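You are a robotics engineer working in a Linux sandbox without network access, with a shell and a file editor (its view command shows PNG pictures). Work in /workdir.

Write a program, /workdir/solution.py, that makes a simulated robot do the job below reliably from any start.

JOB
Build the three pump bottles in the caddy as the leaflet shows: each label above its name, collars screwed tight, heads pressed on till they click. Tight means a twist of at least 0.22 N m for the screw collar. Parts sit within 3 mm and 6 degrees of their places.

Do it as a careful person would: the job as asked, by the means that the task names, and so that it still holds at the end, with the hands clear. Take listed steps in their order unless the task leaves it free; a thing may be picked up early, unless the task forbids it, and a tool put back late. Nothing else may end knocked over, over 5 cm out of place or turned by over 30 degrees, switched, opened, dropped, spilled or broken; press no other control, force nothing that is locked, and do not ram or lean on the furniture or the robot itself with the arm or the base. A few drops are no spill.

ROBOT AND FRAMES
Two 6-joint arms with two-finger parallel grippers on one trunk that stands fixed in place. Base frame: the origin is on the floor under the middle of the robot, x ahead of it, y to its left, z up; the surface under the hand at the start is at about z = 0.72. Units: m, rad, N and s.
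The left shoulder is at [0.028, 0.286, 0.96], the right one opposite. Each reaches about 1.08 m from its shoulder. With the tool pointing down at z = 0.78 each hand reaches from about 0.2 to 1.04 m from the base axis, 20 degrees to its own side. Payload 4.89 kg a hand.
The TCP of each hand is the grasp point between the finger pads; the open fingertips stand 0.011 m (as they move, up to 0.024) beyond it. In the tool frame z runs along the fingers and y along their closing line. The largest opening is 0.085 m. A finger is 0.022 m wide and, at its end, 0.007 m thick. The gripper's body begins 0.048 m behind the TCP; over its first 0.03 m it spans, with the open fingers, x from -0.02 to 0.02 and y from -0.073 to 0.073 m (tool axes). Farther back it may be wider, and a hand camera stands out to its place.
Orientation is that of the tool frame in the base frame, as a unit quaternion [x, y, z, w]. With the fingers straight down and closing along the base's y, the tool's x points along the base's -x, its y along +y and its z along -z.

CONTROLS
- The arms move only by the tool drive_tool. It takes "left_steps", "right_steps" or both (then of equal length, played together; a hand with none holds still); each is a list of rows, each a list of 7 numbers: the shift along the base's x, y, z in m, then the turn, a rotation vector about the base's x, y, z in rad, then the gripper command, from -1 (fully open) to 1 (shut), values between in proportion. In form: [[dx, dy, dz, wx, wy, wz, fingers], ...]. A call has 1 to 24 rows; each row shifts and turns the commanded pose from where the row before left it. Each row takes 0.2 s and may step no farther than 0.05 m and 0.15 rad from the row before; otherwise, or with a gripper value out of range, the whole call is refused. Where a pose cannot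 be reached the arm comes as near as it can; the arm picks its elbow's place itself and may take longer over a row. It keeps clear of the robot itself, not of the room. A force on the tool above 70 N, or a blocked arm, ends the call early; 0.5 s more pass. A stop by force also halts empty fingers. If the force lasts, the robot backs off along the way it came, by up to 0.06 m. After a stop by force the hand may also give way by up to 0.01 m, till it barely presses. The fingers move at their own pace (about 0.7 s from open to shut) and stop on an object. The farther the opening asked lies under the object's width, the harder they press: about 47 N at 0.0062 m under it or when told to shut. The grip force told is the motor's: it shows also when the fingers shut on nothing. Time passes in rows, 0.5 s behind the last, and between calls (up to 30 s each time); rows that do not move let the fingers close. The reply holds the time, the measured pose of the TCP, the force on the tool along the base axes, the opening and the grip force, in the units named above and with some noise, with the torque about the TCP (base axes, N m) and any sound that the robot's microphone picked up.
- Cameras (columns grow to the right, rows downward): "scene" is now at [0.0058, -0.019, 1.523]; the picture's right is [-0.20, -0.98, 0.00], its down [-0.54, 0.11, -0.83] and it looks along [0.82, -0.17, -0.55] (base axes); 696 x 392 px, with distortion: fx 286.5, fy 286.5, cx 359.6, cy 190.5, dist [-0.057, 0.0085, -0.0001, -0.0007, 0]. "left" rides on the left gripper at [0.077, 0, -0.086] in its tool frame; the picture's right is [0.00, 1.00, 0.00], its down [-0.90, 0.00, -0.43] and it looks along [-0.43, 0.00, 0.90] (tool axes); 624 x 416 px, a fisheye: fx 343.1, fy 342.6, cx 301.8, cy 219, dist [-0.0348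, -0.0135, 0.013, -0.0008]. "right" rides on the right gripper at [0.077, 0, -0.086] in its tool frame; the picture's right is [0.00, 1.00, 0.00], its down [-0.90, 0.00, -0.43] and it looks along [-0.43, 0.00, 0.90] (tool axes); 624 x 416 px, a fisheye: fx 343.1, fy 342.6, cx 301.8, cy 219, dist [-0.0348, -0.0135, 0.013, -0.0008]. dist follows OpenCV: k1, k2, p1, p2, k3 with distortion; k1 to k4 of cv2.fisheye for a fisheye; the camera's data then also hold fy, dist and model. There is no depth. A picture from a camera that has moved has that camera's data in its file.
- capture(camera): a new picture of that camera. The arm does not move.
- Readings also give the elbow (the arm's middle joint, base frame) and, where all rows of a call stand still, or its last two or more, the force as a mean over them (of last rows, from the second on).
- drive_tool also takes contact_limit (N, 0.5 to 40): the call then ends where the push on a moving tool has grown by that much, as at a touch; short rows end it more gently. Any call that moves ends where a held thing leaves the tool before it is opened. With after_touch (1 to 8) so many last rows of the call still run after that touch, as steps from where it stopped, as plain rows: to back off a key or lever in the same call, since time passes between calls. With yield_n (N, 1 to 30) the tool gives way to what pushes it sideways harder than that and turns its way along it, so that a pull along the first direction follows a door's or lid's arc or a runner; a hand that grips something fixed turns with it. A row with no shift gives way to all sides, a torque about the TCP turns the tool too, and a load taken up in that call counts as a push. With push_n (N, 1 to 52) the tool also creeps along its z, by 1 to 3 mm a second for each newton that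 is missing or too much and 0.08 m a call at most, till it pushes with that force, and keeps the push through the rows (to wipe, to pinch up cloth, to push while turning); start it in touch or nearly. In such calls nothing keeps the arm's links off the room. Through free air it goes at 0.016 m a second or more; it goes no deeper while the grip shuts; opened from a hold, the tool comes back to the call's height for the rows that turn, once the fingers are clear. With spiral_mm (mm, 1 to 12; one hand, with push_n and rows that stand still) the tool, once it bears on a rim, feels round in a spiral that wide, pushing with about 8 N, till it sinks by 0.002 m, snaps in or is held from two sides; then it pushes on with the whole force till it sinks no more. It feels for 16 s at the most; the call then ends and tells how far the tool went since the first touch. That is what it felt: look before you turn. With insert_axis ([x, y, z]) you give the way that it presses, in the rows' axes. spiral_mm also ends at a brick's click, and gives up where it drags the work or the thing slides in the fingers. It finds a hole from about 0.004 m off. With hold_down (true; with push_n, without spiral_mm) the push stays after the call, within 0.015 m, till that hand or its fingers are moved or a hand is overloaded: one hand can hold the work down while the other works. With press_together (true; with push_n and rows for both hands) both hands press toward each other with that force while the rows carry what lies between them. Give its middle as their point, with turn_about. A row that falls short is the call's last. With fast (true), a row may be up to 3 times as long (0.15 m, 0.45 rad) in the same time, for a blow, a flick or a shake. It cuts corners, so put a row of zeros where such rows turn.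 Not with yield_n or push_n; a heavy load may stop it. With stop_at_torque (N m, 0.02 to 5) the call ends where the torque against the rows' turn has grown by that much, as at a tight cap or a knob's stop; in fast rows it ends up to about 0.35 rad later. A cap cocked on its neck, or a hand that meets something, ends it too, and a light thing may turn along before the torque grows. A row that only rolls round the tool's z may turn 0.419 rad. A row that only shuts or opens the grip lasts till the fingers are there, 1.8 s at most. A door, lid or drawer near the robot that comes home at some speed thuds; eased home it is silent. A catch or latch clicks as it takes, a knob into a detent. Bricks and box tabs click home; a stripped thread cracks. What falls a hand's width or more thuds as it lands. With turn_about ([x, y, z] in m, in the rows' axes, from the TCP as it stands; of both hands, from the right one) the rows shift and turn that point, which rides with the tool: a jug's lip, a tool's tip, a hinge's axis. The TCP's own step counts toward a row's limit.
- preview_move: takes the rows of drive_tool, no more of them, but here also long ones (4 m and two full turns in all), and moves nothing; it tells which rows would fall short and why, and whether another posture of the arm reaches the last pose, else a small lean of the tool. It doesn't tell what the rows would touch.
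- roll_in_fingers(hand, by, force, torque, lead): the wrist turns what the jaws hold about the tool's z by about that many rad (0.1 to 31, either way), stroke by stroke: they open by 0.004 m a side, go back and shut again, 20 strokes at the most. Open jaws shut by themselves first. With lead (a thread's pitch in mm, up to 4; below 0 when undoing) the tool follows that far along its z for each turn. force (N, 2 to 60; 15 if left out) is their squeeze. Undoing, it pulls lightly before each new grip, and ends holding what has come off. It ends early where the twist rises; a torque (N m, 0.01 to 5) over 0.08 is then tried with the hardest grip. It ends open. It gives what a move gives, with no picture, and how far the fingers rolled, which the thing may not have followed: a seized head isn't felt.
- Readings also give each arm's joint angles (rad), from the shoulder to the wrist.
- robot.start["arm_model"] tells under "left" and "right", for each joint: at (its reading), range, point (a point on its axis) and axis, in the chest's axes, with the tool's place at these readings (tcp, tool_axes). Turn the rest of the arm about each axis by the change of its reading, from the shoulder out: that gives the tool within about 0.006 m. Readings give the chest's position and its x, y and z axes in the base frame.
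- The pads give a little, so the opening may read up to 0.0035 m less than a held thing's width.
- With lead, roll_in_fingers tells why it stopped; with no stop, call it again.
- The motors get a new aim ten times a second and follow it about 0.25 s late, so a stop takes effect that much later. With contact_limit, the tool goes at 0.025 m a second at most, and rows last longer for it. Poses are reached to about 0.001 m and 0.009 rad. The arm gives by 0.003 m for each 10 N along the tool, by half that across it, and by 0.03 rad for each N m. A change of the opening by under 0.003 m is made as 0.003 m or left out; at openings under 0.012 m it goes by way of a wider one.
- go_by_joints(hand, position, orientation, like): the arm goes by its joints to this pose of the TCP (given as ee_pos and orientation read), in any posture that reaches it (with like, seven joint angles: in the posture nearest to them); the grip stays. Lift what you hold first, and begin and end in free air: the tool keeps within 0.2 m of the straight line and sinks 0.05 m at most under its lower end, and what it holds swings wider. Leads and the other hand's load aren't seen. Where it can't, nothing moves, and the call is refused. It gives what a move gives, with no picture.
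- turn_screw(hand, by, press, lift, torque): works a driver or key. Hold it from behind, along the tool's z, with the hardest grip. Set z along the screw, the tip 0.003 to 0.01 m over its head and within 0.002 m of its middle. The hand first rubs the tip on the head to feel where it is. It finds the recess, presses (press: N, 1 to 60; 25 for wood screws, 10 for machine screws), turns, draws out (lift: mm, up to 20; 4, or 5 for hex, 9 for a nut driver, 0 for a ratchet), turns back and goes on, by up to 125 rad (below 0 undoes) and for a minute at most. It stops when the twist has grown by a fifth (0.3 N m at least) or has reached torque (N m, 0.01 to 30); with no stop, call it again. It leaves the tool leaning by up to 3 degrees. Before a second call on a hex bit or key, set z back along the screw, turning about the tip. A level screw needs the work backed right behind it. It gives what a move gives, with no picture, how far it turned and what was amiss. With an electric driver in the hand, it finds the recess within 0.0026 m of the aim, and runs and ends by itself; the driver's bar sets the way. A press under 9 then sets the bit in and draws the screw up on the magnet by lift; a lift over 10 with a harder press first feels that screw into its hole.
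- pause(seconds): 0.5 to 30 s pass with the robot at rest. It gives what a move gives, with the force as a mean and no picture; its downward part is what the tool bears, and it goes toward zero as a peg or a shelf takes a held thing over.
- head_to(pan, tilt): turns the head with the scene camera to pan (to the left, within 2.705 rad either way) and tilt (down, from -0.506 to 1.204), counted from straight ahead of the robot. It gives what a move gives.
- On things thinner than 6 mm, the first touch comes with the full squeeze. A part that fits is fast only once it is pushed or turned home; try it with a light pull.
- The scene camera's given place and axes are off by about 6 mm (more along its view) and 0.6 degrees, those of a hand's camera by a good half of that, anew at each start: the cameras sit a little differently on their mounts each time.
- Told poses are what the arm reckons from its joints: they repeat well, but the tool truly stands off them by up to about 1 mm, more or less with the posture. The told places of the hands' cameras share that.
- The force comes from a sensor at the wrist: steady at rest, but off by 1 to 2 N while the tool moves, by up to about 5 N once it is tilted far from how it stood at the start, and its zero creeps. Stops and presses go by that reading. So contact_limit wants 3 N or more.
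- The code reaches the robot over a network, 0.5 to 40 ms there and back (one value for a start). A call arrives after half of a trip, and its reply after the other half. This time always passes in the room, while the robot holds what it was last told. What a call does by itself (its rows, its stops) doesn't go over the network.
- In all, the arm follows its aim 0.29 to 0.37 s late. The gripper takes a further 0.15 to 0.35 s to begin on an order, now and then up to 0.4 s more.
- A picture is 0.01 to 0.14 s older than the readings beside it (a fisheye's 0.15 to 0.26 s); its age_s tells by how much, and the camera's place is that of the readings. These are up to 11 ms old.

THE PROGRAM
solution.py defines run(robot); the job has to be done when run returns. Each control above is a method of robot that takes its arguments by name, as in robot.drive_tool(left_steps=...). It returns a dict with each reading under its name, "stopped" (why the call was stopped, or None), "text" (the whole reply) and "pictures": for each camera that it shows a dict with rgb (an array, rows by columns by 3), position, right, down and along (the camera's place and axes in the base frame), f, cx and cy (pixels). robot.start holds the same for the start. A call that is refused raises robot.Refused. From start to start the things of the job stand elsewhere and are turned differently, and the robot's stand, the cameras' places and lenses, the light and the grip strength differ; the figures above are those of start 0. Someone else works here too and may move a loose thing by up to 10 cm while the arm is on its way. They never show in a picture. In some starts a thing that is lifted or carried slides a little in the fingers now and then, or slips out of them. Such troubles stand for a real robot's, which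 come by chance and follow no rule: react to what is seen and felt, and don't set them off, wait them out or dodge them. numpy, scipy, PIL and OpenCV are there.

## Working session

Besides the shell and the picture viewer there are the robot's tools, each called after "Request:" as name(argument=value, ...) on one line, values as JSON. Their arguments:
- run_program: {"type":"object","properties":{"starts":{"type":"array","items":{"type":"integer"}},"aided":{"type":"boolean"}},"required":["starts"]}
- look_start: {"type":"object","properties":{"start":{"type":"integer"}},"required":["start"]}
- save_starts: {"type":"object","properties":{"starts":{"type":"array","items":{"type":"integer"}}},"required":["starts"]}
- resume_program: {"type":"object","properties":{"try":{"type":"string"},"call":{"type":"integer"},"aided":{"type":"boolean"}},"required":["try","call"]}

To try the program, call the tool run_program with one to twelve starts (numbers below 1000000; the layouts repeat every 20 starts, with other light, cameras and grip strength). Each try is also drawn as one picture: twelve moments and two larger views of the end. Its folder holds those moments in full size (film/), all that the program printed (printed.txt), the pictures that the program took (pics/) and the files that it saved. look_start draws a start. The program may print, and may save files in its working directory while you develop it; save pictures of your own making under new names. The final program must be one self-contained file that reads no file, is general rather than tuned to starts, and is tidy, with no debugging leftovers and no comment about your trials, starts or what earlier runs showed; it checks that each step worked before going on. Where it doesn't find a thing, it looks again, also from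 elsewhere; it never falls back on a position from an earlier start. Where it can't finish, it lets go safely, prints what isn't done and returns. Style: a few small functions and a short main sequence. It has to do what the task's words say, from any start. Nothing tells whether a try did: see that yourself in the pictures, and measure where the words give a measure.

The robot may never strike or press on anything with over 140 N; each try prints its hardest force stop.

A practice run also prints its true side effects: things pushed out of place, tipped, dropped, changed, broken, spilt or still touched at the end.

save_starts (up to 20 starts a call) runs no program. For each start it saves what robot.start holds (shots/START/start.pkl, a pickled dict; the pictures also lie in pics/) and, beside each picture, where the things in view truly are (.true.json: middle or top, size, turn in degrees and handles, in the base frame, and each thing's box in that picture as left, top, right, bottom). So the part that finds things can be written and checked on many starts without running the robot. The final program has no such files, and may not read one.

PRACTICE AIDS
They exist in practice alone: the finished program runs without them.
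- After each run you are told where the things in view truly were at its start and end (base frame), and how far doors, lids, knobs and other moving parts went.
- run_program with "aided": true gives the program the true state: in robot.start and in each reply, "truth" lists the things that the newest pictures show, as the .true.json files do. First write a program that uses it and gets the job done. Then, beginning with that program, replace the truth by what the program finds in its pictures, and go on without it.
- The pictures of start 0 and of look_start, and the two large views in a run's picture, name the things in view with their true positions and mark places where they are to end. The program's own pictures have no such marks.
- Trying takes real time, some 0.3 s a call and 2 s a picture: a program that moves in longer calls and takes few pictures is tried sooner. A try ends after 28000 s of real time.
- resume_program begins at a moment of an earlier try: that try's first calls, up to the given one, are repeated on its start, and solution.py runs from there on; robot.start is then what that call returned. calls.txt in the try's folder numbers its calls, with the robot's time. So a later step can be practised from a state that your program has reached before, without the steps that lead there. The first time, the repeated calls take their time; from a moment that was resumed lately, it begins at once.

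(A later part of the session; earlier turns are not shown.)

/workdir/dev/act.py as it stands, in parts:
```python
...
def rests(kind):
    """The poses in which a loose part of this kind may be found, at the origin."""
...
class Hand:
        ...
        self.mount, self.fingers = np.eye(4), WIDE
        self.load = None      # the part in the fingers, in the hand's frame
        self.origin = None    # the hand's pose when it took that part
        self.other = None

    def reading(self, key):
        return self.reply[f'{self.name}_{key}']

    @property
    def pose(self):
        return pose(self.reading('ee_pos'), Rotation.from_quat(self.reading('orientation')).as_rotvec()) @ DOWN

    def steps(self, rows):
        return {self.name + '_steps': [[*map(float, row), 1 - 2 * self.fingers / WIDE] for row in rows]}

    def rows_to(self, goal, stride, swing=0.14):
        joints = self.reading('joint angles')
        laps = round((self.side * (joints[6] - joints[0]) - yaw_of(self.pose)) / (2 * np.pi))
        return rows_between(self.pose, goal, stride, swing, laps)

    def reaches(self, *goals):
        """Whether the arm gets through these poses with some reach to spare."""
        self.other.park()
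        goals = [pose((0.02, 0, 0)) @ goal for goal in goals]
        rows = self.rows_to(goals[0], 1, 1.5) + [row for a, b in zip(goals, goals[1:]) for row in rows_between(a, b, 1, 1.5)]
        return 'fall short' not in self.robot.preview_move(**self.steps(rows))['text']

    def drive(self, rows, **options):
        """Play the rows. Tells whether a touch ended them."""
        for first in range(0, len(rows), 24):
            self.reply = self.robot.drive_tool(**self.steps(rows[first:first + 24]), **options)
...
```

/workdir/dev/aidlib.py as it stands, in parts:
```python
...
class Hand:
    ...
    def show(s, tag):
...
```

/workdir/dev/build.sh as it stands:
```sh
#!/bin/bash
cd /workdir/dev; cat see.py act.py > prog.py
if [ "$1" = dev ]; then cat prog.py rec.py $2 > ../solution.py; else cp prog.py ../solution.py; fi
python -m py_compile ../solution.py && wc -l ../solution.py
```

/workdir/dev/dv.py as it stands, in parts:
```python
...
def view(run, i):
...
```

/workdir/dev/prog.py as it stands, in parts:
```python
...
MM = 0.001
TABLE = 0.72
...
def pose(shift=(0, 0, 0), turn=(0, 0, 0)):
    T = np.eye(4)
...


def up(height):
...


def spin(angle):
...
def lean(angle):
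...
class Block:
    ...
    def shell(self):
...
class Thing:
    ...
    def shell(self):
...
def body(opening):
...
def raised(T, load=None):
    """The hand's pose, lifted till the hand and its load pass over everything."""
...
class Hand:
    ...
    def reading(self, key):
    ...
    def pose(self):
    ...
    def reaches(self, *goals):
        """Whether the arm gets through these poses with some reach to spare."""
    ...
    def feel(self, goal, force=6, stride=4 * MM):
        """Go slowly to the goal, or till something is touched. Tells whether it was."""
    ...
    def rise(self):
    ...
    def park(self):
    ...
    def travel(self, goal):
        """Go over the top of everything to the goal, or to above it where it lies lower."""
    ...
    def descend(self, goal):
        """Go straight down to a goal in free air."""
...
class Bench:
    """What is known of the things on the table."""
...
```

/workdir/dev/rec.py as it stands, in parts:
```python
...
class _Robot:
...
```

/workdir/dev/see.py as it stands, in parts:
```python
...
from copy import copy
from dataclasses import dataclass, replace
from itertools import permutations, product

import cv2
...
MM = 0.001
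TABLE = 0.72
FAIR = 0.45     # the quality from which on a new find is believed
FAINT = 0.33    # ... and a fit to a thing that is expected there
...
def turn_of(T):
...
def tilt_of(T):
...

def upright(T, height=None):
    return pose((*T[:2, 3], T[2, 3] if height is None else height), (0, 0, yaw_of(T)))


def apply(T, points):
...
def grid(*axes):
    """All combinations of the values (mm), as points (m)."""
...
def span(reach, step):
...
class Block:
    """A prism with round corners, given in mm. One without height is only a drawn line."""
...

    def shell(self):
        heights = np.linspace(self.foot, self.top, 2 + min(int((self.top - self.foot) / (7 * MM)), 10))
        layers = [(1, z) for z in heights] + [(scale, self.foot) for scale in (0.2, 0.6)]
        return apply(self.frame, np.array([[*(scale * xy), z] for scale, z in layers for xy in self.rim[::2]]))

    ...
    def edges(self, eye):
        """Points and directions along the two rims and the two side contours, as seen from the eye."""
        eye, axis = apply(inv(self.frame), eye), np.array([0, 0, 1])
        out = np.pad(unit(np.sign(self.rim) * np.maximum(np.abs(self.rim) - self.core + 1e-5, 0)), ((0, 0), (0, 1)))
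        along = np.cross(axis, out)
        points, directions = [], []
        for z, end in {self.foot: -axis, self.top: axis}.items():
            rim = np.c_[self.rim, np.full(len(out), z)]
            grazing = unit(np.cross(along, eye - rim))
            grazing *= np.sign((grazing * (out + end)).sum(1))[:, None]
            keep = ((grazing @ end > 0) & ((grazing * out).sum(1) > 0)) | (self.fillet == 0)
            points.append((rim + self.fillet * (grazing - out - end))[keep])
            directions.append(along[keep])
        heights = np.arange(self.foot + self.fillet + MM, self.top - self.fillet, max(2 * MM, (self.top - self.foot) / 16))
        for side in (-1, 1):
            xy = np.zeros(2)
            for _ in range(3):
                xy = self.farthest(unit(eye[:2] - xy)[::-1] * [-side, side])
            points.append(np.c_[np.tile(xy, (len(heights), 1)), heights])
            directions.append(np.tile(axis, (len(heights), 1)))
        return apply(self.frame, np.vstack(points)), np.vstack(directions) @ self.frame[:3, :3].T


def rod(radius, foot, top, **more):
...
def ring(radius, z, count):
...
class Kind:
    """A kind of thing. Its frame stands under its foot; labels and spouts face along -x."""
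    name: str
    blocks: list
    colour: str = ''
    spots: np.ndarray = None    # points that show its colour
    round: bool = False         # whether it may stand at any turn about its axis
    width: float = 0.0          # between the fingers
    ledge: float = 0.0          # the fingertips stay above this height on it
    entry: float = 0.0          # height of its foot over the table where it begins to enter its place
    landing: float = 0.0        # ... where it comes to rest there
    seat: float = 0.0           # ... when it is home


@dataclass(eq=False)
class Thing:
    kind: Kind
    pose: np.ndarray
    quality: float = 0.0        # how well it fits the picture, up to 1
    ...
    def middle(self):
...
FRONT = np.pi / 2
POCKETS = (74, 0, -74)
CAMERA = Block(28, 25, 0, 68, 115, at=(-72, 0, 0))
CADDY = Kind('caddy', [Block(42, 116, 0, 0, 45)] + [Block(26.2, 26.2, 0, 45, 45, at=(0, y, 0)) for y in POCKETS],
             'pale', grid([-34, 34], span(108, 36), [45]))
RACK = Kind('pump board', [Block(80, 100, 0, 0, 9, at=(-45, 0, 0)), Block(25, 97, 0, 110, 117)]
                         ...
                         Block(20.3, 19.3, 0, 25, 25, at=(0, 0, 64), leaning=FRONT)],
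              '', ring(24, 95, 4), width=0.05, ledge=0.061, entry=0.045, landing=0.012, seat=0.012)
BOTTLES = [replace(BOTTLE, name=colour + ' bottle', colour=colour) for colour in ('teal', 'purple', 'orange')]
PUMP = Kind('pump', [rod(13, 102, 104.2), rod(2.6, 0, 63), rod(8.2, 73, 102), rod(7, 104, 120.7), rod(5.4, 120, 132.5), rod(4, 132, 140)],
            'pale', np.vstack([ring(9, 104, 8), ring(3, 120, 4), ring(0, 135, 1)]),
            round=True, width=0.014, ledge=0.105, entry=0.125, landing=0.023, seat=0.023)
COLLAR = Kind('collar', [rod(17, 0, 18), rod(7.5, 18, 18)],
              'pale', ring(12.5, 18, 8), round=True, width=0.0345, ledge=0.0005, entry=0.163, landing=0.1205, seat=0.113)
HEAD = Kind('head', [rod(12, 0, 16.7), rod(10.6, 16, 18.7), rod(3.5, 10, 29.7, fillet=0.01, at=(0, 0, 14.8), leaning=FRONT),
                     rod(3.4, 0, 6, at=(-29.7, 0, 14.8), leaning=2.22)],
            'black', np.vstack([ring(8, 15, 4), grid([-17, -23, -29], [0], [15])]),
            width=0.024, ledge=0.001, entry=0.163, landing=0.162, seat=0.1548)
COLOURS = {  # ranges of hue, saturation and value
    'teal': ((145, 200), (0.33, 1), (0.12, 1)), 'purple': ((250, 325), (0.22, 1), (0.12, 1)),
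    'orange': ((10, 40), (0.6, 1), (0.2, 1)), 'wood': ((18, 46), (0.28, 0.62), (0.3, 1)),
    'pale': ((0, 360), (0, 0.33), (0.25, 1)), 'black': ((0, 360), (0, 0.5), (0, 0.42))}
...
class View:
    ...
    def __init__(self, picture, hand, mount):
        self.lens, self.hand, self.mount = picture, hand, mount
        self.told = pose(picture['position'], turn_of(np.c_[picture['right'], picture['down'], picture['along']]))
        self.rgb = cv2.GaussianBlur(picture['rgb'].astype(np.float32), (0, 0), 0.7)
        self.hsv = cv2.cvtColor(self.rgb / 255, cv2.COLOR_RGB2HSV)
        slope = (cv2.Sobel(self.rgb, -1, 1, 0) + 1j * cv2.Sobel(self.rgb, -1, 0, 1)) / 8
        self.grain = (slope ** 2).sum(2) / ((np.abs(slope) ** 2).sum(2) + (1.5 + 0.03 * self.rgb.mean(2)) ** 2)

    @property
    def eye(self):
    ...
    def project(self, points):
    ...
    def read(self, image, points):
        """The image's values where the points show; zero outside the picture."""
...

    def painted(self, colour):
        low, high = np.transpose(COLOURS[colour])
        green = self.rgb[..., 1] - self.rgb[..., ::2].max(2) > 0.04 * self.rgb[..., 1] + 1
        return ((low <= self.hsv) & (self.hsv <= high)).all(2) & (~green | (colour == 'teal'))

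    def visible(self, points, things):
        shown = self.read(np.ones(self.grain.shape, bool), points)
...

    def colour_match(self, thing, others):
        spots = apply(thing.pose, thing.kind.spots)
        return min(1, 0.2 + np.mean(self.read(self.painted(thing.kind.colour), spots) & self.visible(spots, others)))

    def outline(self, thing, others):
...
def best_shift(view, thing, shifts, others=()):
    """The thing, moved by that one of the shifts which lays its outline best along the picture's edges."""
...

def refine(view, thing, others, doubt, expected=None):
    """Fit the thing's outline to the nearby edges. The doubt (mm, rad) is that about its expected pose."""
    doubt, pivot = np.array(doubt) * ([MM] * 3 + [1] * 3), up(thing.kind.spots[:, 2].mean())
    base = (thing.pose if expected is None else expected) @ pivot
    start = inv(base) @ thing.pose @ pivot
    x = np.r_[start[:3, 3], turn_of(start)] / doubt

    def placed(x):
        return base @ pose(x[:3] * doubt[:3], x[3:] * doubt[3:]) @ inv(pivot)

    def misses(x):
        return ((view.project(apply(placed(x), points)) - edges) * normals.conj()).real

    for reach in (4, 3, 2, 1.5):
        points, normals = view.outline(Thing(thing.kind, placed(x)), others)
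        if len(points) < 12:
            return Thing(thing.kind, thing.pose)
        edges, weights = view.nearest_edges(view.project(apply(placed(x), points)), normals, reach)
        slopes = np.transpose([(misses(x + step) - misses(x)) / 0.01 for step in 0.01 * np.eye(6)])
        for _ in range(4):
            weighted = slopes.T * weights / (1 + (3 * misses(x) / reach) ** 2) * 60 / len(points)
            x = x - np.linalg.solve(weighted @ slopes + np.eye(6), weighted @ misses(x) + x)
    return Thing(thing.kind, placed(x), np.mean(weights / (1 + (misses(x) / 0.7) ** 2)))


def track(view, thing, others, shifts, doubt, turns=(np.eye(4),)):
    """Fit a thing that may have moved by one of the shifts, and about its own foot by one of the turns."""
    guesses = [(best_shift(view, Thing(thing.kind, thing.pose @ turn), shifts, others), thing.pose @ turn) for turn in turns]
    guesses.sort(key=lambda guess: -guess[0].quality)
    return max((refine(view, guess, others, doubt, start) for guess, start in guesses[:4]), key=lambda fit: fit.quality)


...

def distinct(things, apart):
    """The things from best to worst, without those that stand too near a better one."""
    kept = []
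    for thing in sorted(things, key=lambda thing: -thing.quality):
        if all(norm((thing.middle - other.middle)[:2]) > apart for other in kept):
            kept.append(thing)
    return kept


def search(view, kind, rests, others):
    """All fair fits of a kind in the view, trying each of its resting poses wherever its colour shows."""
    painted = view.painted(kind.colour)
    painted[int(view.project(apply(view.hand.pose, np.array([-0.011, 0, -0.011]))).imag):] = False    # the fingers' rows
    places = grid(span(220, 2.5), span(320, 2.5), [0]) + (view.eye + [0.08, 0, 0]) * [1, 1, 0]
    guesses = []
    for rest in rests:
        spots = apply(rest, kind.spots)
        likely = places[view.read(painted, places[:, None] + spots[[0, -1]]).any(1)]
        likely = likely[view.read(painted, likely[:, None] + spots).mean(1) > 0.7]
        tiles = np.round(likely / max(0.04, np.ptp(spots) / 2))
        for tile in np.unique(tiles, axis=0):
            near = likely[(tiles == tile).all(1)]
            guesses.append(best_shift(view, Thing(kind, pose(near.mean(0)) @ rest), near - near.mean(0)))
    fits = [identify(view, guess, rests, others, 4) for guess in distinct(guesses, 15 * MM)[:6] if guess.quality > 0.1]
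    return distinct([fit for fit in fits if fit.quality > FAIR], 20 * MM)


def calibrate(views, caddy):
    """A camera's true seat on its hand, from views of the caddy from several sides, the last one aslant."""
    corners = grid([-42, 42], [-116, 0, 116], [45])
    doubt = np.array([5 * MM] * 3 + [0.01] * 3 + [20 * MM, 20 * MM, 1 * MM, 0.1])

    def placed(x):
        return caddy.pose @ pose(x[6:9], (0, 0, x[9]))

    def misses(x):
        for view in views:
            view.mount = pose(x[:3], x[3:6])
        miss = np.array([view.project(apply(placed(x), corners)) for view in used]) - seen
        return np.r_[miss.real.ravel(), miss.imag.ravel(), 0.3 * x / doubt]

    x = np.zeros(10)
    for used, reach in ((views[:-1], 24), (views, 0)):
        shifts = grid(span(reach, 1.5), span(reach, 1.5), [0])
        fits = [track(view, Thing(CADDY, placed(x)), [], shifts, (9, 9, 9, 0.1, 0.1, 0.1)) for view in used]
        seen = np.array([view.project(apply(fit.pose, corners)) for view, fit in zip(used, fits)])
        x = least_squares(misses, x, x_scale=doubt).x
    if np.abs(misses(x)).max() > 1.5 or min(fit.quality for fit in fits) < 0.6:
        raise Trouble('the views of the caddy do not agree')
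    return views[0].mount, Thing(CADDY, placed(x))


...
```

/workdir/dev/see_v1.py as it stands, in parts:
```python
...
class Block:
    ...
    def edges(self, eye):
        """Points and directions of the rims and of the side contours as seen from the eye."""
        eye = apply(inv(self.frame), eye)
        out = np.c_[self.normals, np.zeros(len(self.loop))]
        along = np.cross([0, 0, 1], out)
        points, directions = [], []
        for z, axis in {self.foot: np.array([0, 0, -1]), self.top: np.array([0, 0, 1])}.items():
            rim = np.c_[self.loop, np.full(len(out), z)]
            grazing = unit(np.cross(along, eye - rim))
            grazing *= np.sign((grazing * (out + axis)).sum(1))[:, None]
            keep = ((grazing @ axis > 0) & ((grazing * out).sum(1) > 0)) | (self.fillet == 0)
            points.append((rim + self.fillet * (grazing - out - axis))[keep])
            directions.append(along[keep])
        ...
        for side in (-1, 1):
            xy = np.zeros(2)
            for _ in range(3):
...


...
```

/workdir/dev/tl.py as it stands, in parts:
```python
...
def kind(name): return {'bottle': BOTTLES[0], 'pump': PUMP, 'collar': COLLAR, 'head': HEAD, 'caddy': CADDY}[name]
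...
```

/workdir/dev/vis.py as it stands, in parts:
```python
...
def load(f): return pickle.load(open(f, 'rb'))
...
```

View /workdir/pics/m.png

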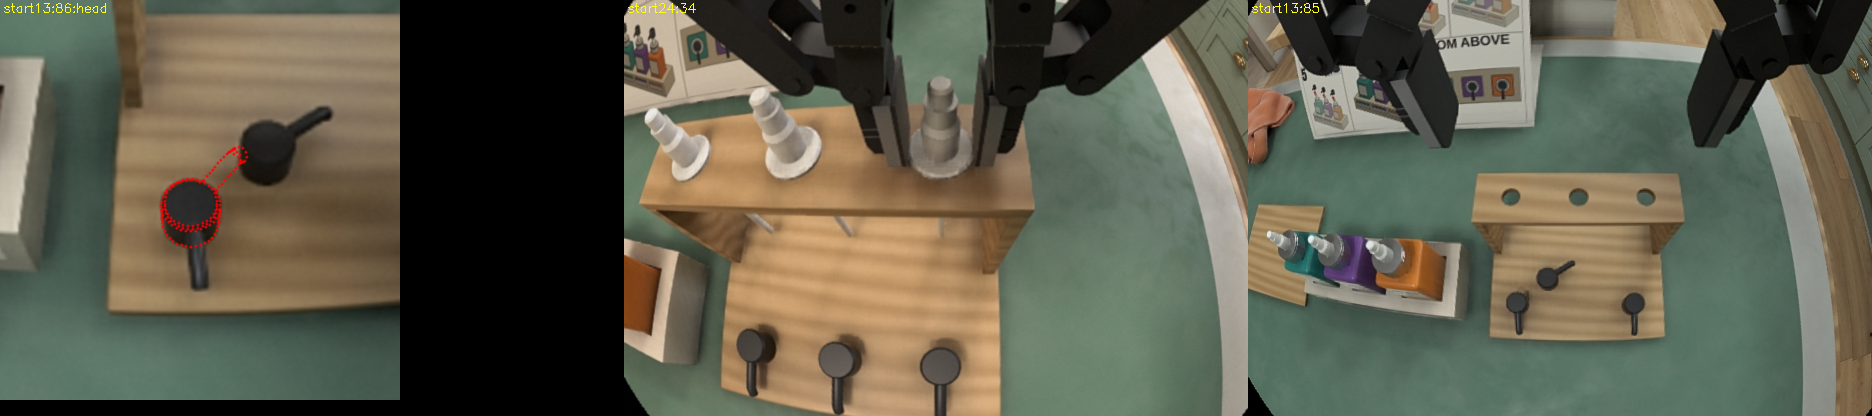

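```bash
cd /workdir/dev
grep -h -A8 leaflet ../shots/*/pics/*scene*.true.json 2>/dev/null | head -0; python - <<'E'
import json,glob
for s in range(0,20,3):
    f=glob.glob(f'/workdir/shots/{s}/pics/*scene*.true.json')
    if not f: continue
    T=json.load(open(f[0])); T=T if isinstance(T,list) else T.get('things',T)
    c=[t for t in T if t['name']=='shower caddy'][0]
    print(s,c['centre'],[(t['name'],t.get('centre'),t.get('size'),t.get('yaw')) for t in T if t['name'] not in('shower caddy','pump head','screw collar','dip tube pump','refill bottle','pump board')])
E
cat > x3.py <<'E'

def run(robot):
    robot = _Robot(robot); bench = Bench(robot); out = open('out.txt', 'w', buffering=1)
    h = bench.hands[1]
    for yaw, l, r, op in ((0, 0, 0, .035), (1.2, -.785, 0, .035), (1.2, -.96, 0, .035), (1.2, -.96, 0, .06), (1.2, -1.1, 0, .035), (-1.6, .6, 0, .035), (-1.6, .785, 0, .035), (-1.6, .87, 0, .035), (-1.6, .96, 0, .035), (-1.6, 1.1, 0, .035), (0, .87, 0, .035), (0, 0, .6, .035), (0, 0, .9, .035), (0, 0, .9, .06)):
        goal = pose((0.56, -0.12, TABLE)) @ spin(yaw) @ lean(l) @ pose(turn=(r, 0, 0))
        low = Thing(body(op), goal).shell()[:, 2].min() - TABLE
        goal = up(-low) @ goal
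        try:
            if not h.reaches(raised(goal), goal): print(yaw, l, r, 'unreachable', file=out); continue
            h.fingers = op; h.travel(goal); h.descend(up(0.03) @ goal)
            t = h.feel(up(-0.03) @ goal, 4, 2 * MM)
            print(yaw, l, r, op, 'model %.1f' % (-low * 1e3), 'touch %.1f' % ((h.pose[2, 3] - TABLE) * 1e3), t, h.reading('joint angles'), file=out)
            if l in (-.96, .96): robot.capture(camera='scene')
        except (Trouble, robot.Refused) as e: print(yaw, l, r, e, h.pose[2, 3], file=out)
        h.rise()
    h.park()
E
./build.sh dev x3.py
```

```text
0 [0.74, -0.03, 0.742] [('bottle board', [0.76, 0.216, 0.724], [0.2, 0.16, 0.009], -90.0)]
3 [0.69, -0.13, 0.742] [('bottle board', [0.719, 0.129, 0.724], [0.2, 0.16, 0.009], -101.0)]
6 [0.64, 0.02, 0.742] [('bottle board', [0.66, 0.266, 0.724], [0.2, 0.16, 0.009], -90.0)]
9 [0.74, -0.13, 0.742] [('bottle board', [0.76, 0.116, 0.724], [0.2, 0.16, 0.009], -90.0)]
12 [0.74, 0.07, 0.742] [('bottle board', [0.775, 0.325, 0.724], [0.2, 0.16, 0.009], -104.0)]
15 [0.74, 0.02, 0.742] [('bottle board', [0.751, 0.276, 0.724], [0.2, 0.16, 0.009], -89.0)]
18 [0.74, -0.03, 0.742] [('bottle board', [0.755, 0.22, 0.724], [0.2, 0.16, 0.009], -89.0)]
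965 ../solution.py
```

Request:
run_program(starts=[1], aided=true)

```text
start 1: the program ran to its end; ended at 232 s after 89 calls; force stops 0; side effects: none; picture: runs/022_start1/film.png
truly, at the start (base frame, m): shower caddy middle [0.74, 0.02, 0.742], turned -90.0 degrees; refill bottle middle [0.797, 0.184, 0.785], turned -93.0 degrees; dip tube pump middle [0.805, -0.164, 0.805], turned -90.0 degrees; refill bottle middle [0.805, 0.329, 0.785], turned -93.0 degrees; dip tube pump middle [0.805, -0.226, 0.805], turned -90.0 degrees; refill bottle middle [0.801, 0.257, 0.785], turned -93.0 degrees; dip tube pump middle [0.805, -0.288, 0.805], turned -90.0 degrees; screw collar middle [0.71, 0.324, 0.738], turned -93.0 degrees; pump head middle [0.708, -0.164, 0.739], turned -90.0 degrees; screw collar middle [0.706, 0.262, 0.738], turned -93.0 degrees; pump head middle [0.708, -0.226, 0.739], turned -90.0 degrees; screw collar middle [0.703, 0.2, 0.738], turned -93.0 degrees; pump head middle [0.708, -0.288, 0.739], turned -90.0 degrees; bottle board middle [0.756, 0.259, 0.724], turned -93.0 degrees; pump board middle [0.76, -0.226, 0.778], turned -90.0 degrees
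truly, at the end (base frame, m): shower caddy middle [0.74, 0.02, 0.742], turned -90.0 degrees; refill bottle middle [0.797, 0.184, 0.785], turned -93.0 degrees; dip tube pump middle [0.805, -0.164, 0.805], turned -90.0 degrees; refill bottle middle [0.805, 0.329, 0.785], turned -93.0 degrees; dip tube pump middle [0.805, -0.226, 0.805], turned -90.0 degrees; refill bottle middle [0.801, 0.257, 0.785], turned -93.0 degrees; dip tube pump middle [0.805, -0.288, 0.805], turned -90.0 degrees; screw collar middle [0.71, 0.324, 0.738], turned -93.0 degrees; pump head middle [0.708, -0.164, 0.739], turned -90.0 degrees; screw collar middle [0.706, 0.262, 0.738], turned -93.0 degrees; pump head middle [0.708, -0.226, 0.739], turned -90.0 degrees; screw collar middle [0.703, 0.2, 0.738], turned -93.0 degrees; pump head middle [0.708, -0.288, 0.739], turned -90.0 degrees; bottle board middle [0.756, 0.259, 0.724], turned -93.0 degrees; pump board middle [0.76, -0.226, 0.778], turned -90.0 degrees
```

```bash
cd /workdir; cat runs/022_start1/out.txt; ls runs/022_start1/pics | head
```

```text
0 0 0 0.035 model 21.8 touch 23.1 True [0.309, 0.613, 0.0, 1.925, 2.543, 1.569, 0.309]
1.2 -0.785 0 0.035 model 23.2 touch 24.0 True [0.501, 0.899, 0.0, 1.361, 1.602, 2.042, -0.532]
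1.2 -0.96 0 0.035 model 21.5 touch 21.9 True [0.525, 0.997, 0.0, 1.218, 1.379, 2.112, -0.436]
1.2 -0.96 0 0.06 model 19.1 touch 19.7 True [0.524, 1.007, 0.0, 1.208, 1.367, 2.11, -0.424]
1.2 -1.1 0 0.035 model 19.7 touch 20.1 True [0.538, 1.096, 0.0, 1.075, 1.166, 2.15, -0.333]
-1.6 0.6 0 0.035 model 24.2 touch 25.1 True [0.511, 0.764, 0.0, 1.634, 2.061, 2.075, 2.197]
-1.6 0.785 0 0.035 model 23.2 touch 24.2 True [0.555, 0.84, 0.0, 1.525, 1.862, 2.201, 2.32]
-1.6 0.87 0 0.035 model 32.6 touch 23.3 True [0.572, 0.88, 0.0, 1.473, 1.758, 2.253, 2.386]
-1.6 0.96 0 0.035 model 42.9 touch 23.4 True [0.588, 0.922, 0.0, 1.414, 1.641, 2.304, 2.461]
-1.6 1.1 0 0.035 model 58.3 touch 38.8 True [0.607, 0.965, 0.0, 1.321, 1.426, 2.368, 2.59]
0 0.87 0 0.035 model 32.6 touch 23.1 True [0.449, 0.916, 0.0, 2.203, 3.937, 1.911, 0.302]
0 0 0.6 0.035 model 32.4 touch 31.9 True [0.058, 0.623, 0.0, 2.098, 2.763, 0.97, 0.072]
0 0 0.9 0.035 model 33.5 touch 33.4 True [-0.047, 0.707, 0.0, 2.129, 2.779, 0.672, -0.077]
0 0 0.9 0.06 model 40.7 touch 40.6 True [-0.047, 0.686, 0.0, 2.129, 2.751, 0.674, -0.077]
000_left.json
000_left.png
000_right.json
000_right.png
000_scene.json
000_scene.png
026_scene.json
026_scene.png
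034_scene.json
034_scene.png
```

```bash
cd /workdir/dev; cp see.py see_020.py; cp act.py act_020.py; python - <<'E'
s = open('see.py').read()
def rep(a, b, n=1):
    global s
    assert s.count(a) == n, (a, s.count(a))
    s = s.replace(a, b)

rep("from dataclasses import dataclass, replace\n", "from dataclasses import dataclass, replace\nfrom functools import cached_property\n")
rep("TABLE = 0.72\n", "UP = np.array([0, 0, 1])\nTABLE = 0.72\n")
rep('''def upright(T, height=None):''', '''def lean_of(T):
    return np.arctan2(T[2, 0], T[2, 2])


def heading_of(T):
    """The direction in which the top of a tilted thing points, or the turn of one that stands on an end."""
    return np.arctan2(*T[1::-1, 2 if abs(T[2, 2]) < 0.98 else 0])


def upright(T, height=None):''')
rep('''        eye, axis = apply(inv(self.frame), eye), np.array([0, 0, 1])
''', '''        eye = apply(inv(self.frame), eye)
''')
rep("along = np.cross(axis, out)", "along = np.cross(UP, out)")
rep("{self.foot: -axis, self.top: axis}", "{self.foot: -UP, self.top: UP}")
rep("np.tile(axis, (len(heights), 1))", "np.tile(UP, (len(heights), 1))")
rep('''    round: bool = False         # whether it may stand at any turn about its axis
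    width: float = 0.0          # between the fingers
    ledge: float = 0.0          # the fingertips stay above this height on it
''', '''    rests: tuple = ()           # ways to rest: its tilt, its roll, and the step between the headings to try
    round: bool = False         # whether it may stand at any turn about its axis
    width: float = 0.0          # between the fingers
    holds: tuple = ()           # heights on its axis (mm) at which to pinch it; all but the first when it lies
''')
rep('''    seat: float = 0.0           # ... when it is home

''', '''    seat: float = 0.0           # ... when it is home

    @cached_property
    def shell(self):
        return np.vstack([block.shell() for block in self.blocks])

''')
rep('''    def shell(self):
        return apply(self.pose, np.vstack([block.shell() for block in self.kind.blocks]))
''', '''    @property
    def lies(self):
        return tilt_of(self.pose) > 0.6

    @cached_property
    def shell(self):
        return apply(self.pose, self.kind.shell)

    def moved(self, shift=(0, 0, 0), turn=(0, 0, 0)):
        """The thing, shifted and turned about its middle."""
        return Thing(self.kind, pose(self.middle + shift, turn) @ pose(-self.middle) @ self.pose, self.quality)

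    def swivelled(self, reach, step, axis=UP):
        return [self.moved(turn=angle * axis) for angle in span(reach, step)]
''')
rep("CAMERA = Block(28, 25, 0, 68, 115, at=(-72, 0, 0))\n", "LABEL = grid([-25], [-14, 0, 14], [48, 56, 72, 80])\nCAMERA = Block(11, 25, 0, 0, 35, at=(-77, 0, 86), leaning=0.445)\nBACKDROP = Kind('room for the leaflet', [Block(60, 190, 0, 0, 275, at=(325, 20, 0))])\n")
rep("'pale', grid([-34, 34], span(108, 36), [45]))", "'pale', grid([-34, 34], span(108, 36), [45]))")
rep('''              '', ring(24, 95, 4), width=0.05, ledge=0.061, entry=0.045, landing=0.012, seat=0.012)''',
    '''              '', ring(24, 95, 4), ((0, 0, 0.2), (FRONT, 0, 0.2)), width=0.05, holds=(74, 40), entry=0.045, landing=0.012, seat=0.012)''')
rep('''            'pale', np.vstack([ring(9, 104, 8), ring(3, 120, 4), ring(0, 135, 1)]),
            round=True, width=0.014, ledge=0.105, entry=0.125, landing=0.023, seat=0.023)''',
    '''            'pale', np.vstack([ring(9, 104, 8), ring(3, 120, 4), grid([0], [0], [80, 90, 135])]), ((0, 0, 7), (1.47, 0, 0.13)),
            round=True, width=0.014, holds=(118, 121, 87, 40), entry=0.125, landing=0.023, seat=0.023)''')
rep('''COLLAR = Kind('collar', [rod(17, 0, 18), rod(7.5, 18, 18)],
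              'pale', ring(12.5, 18, 8), round=True, width=0.0345, ledge=0.0005, entry=0.163, landing=0.1205, seat=0.113)''',
    '''COLLAR = Kind('collar', [rod(17, 0, 18), rod(7.5, 18, 18), rod(14, 0, 0)],
              'pale', ring(12.5, 18, 8), ((0, 0, 7), (0.43, 0, 0.785), (np.pi, 0, 7), (FRONT, 0, 0.25)),
              round=True, width=0.0345, holds=(9, 14), entry=0.163, landing=0.1205, seat=0.113)''')
rep('''                     rod(3.4, 0, 6, at=(-29.7, 0, 14.8), leaning=2.22)],''', '''                     rod(3.4, 0, 6, at=(-29.7, 0, 14.8), leaning=2.22), rod(4.5, 0, 0)],''')
rep('''            width=0.024, ledge=0.001, entry=0.163, landing=0.162, seat=0.1548)''',
    '''            ((0, 0, 0.25), (np.pi, 0, 0.25), (FRONT, 1.32, 0.25), (FRONT, -1.32, 0.25)),
            width=0.024, holds=(9, -4), entry=0.163, landing=0.162, seat=0.1548)''')
rep('''        self.hsv = cv2.cvtColor(self.rgb / 255, cv2.COLOR_RGB2HSV)
''', '''        self.hsv = cv2.cvtColor(self.rgb / 255, cv2.COLOR_RGB2HSV)
        green = self.rgb[..., 1] - self.rgb[..., ::2].max(2) > 0.04 * self.rgb[..., 1] + 1
        self.painted = {colour: (cv2.inRange(self.hsv, *np.transpose(ranges)) > 0) & (~green | (colour == 'teal'))
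                        for colour, ranges in COLOURS.items()}
''')
rep('''    def painted(self, colour):
        low, high = np.transpose(COLOURS[colour])
        green = self.rgb[..., 1] - self.rgb[..., ::2].max(2) > 0.04 * self.rgb[..., 1] + 1
        return ((low <= self.hsv) & (self.hsv <= high)).all(2) & (~green | (colour == 'teal'))

''', '')
rep('''    def colour_match(self, thing, others):
        spots = apply(thing.pose, thing.kind.spots)
        return min(1, 0.2 + np.mean(self.read(self.painted(thing.kind.colour), spots) & self.visible(spots, others)))
''', '''    def share(self, colour, points, things):
        """The share of the points that show in this colour."""
        return np.mean(self.read(self.painted[colour], points) & self.visible(points, things))

    def merit(self, fit, others):
        """A fit's quality, lowered where its colour does not show."""
        return fit.quality * min(1, 0.2 + self.share(fit.kind.colour, apply(fit.pose, fit.kind.spots), others))

    def misses_label(self, part):
        return part.kind in BOTTLES and not part.lies and self.share('pale', apply(part.pose, LABEL), [part]) < 0.4
''')
i, j = s.index("def refine("), s.index("    def misses(x):\n        return ((view.project(apply(placed(x), points))")
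s = s[:i] + '''def refine(view, thing, others, doubt, expected):
    """Fit the thing's outline to the nearby edges. The doubt (mm, rad) is that about its expected pose."""
    doubt, pivot = np.array(doubt) * ([MM] * 3 + [1] * 3), pose(apply(expected, UP * thing.kind.spots[:, 2].mean()))
    start = inv(pivot) @ thing.pose @ inv(expected) @ pivot
    x = np.r_[start[:3, 3], turn_of(start)] / doubt

    def placed(x):
        return pivot @ pose(x[:3] * doubt[:3], x[3:] * doubt[3:]) @ inv(pivot) @ expected

''' + s[j:]
i, j = s.index("def track("), s.index("def distinct(")
s = s[:i] + '''def track(view, guesses, others, shifts, doubt):
    """Fit a thing that stands as in one of the guesses, or is moved from there by one of the shifts."""
    pairs = [(best_shift(view, guess, shifts, others), guess.pose) for guess in guesses]
    pairs.sort(key=lambda pair: -view.merit(pair[0], others))
    fits = [refine(view, shifted, others, doubt, expected) for shifted, expected in pairs[:4]]
    return max(fits, key=lambda fit: view.merit(fit, others))


def resting(kind):
    """For each way in which a loose part may rest: the part at all its headings, with its middle over the origin."""
    things = [Thing(kind, lean(tilt) @ spin(roll)) for tilt, roll, _ in kind.rests]
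    heights = [TABLE + (15 if kind is PUMP and not thing.lies else 6) * MM - thing.shell[:, 2].min() for thing in things]
    return [thing.moved((*-thing.middle[:2], height)).swivelled(3.2, rest[2]) for thing, height, rest in zip(things, heights, kind.rests)]


def identify(view, point, rests, others, reach):
    """Fit a thing in each way of resting on the line of sight through a point. An upright pose is preferred."""
    sight, fits = point - view.eye, []
    for things in rests:
        guesses = [thing.moved(view.eye + sight * (thing.middle - view.eye)[2] / sight[2] - thing.middle) for thing in things]
        standing = tilt_of(things[0].pose) < 0.1
        doubt = (4, 4, 5, *[0.01 if standing else 0.1] * 2, 0.15)
        fits.append(track(view, guesses, others, grid(span(reach, 1), span(reach, 1), [0]), doubt))
        fits[-1].quality = view.merit(fits[-1], others) * (1 if standing else 0.88)
    return max(fits, key=lambda fit: fit.quality)


def relocate(view, part, others, reach):
    """Fit a loose part anew, within reach (mm) of where it was seen."""
    guesses = [part] if part.kind.round and not part.lies else part.swivelled(0.2, 0.05)
    fit = track(view, guesses, others, grid(span(reach, 1), span(reach, 1), span(reach / 2, 3)), (5, 5, 5, 0.1, 0.1, 0.2))
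    if tilt_of(fit.pose) < 0.12:
        fit = refine(view, Thing(part.kind, upright(fit.pose)), others, (3, 3, 3, 0.001, 0.001, 0.1), upright(fit.pose))
    return fit


''' + s[j:]
i, j = s.index("def search("), s.index("def calibrate(")
s = s[:i] + '''def search(view, rests, others):
    """All fair fits of a kind in the view, trying each of its resting poses wherever its colour shows."""
    painted = view.painted[rests[0][0].kind.colour].copy()
    painted[int(view.project(apply(view.hand.pose, np.array([-0.011, 0, -0.011]))).imag):] = False    # the fingers' rows
    places = grid(span(220, 2.5), span(320, 2.5), [0]) + (view.eye + [0.08, 0, 0]) * [1, 1, 0]
    guesses = []
    for thing in sum(rests, []):
        spots = apply(thing.pose, thing.kind.spots)
        likely = places[view.read(painted, places[:, None] + spots[[0, -1]]).any(1)]
        likely = likely[view.read(painted, likely[:, None] + spots).mean(1) > 0.7]
        tiles = np.round(likely / max(0.04, np.ptp(thing.kind.spots) / 2))
        for tile in np.unique(tiles, axis=0):
            near = likely[(tiles == tile).all(1)]
            guesses.append(best_shift(view, thing.moved(near.mean(0)), near - near.mean(0)))
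    guesses = [replace(guess, quality=view.merit(guess, others)) for guess in distinct(guesses, 15 * MM)[:30]]
    fits = [identify(view, guess.middle, rests, others, 4) for guess in distinct(guesses, 15 * MM)[:6] if guess.quality > 0.1]
    return distinct([fit for fit in fits if fit.quality > FAIR], 20 * MM)


''' + s[j:]
rep("fits = [track(view, Thing(CADDY, placed(x)), [], shifts,", "fits = [track(view, [Thing(CADDY, placed(x))], [], shifts,")
open('see.py', 'w').write(s)
E
cat > /tmp/t.py <<'E'
import sys; sys.path.insert(0,'/workdir/dev')
from see import *
for k in (BOTTLES[0],PUMP,COLLAR,HEAD):
    R=resting(k); print(k.name,[len(r) for r in R],[r[0].middle.round(4) for r in R], len(k.shell))
E
python /tmp/t.py
```

```text
teal bottle [33, 33] [array([0.    , 0.    , 0.7746]), array([0.   , 0.   , 0.751])] 938
pump [1, 49] [array([0.    , 0.    , 0.8381]), array([0.   , 0.   , 0.739])] 372
collar [1, 9, 1, 25] [array([0.   , 0.   , 0.735]), array([0.    , 0.    , 0.7413]), array([0.   , 0.   , 0.735]), array([0.   , 0.   , 0.743])] 298
head [25, 25, 25, 25] [array([0.    , 0.    , 0.7343]), array([0.    , 0.    , 0.7364]), array([0.    , 0.    , 0.7379]), array([0.   , 0.   , 0.738])] 260
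```

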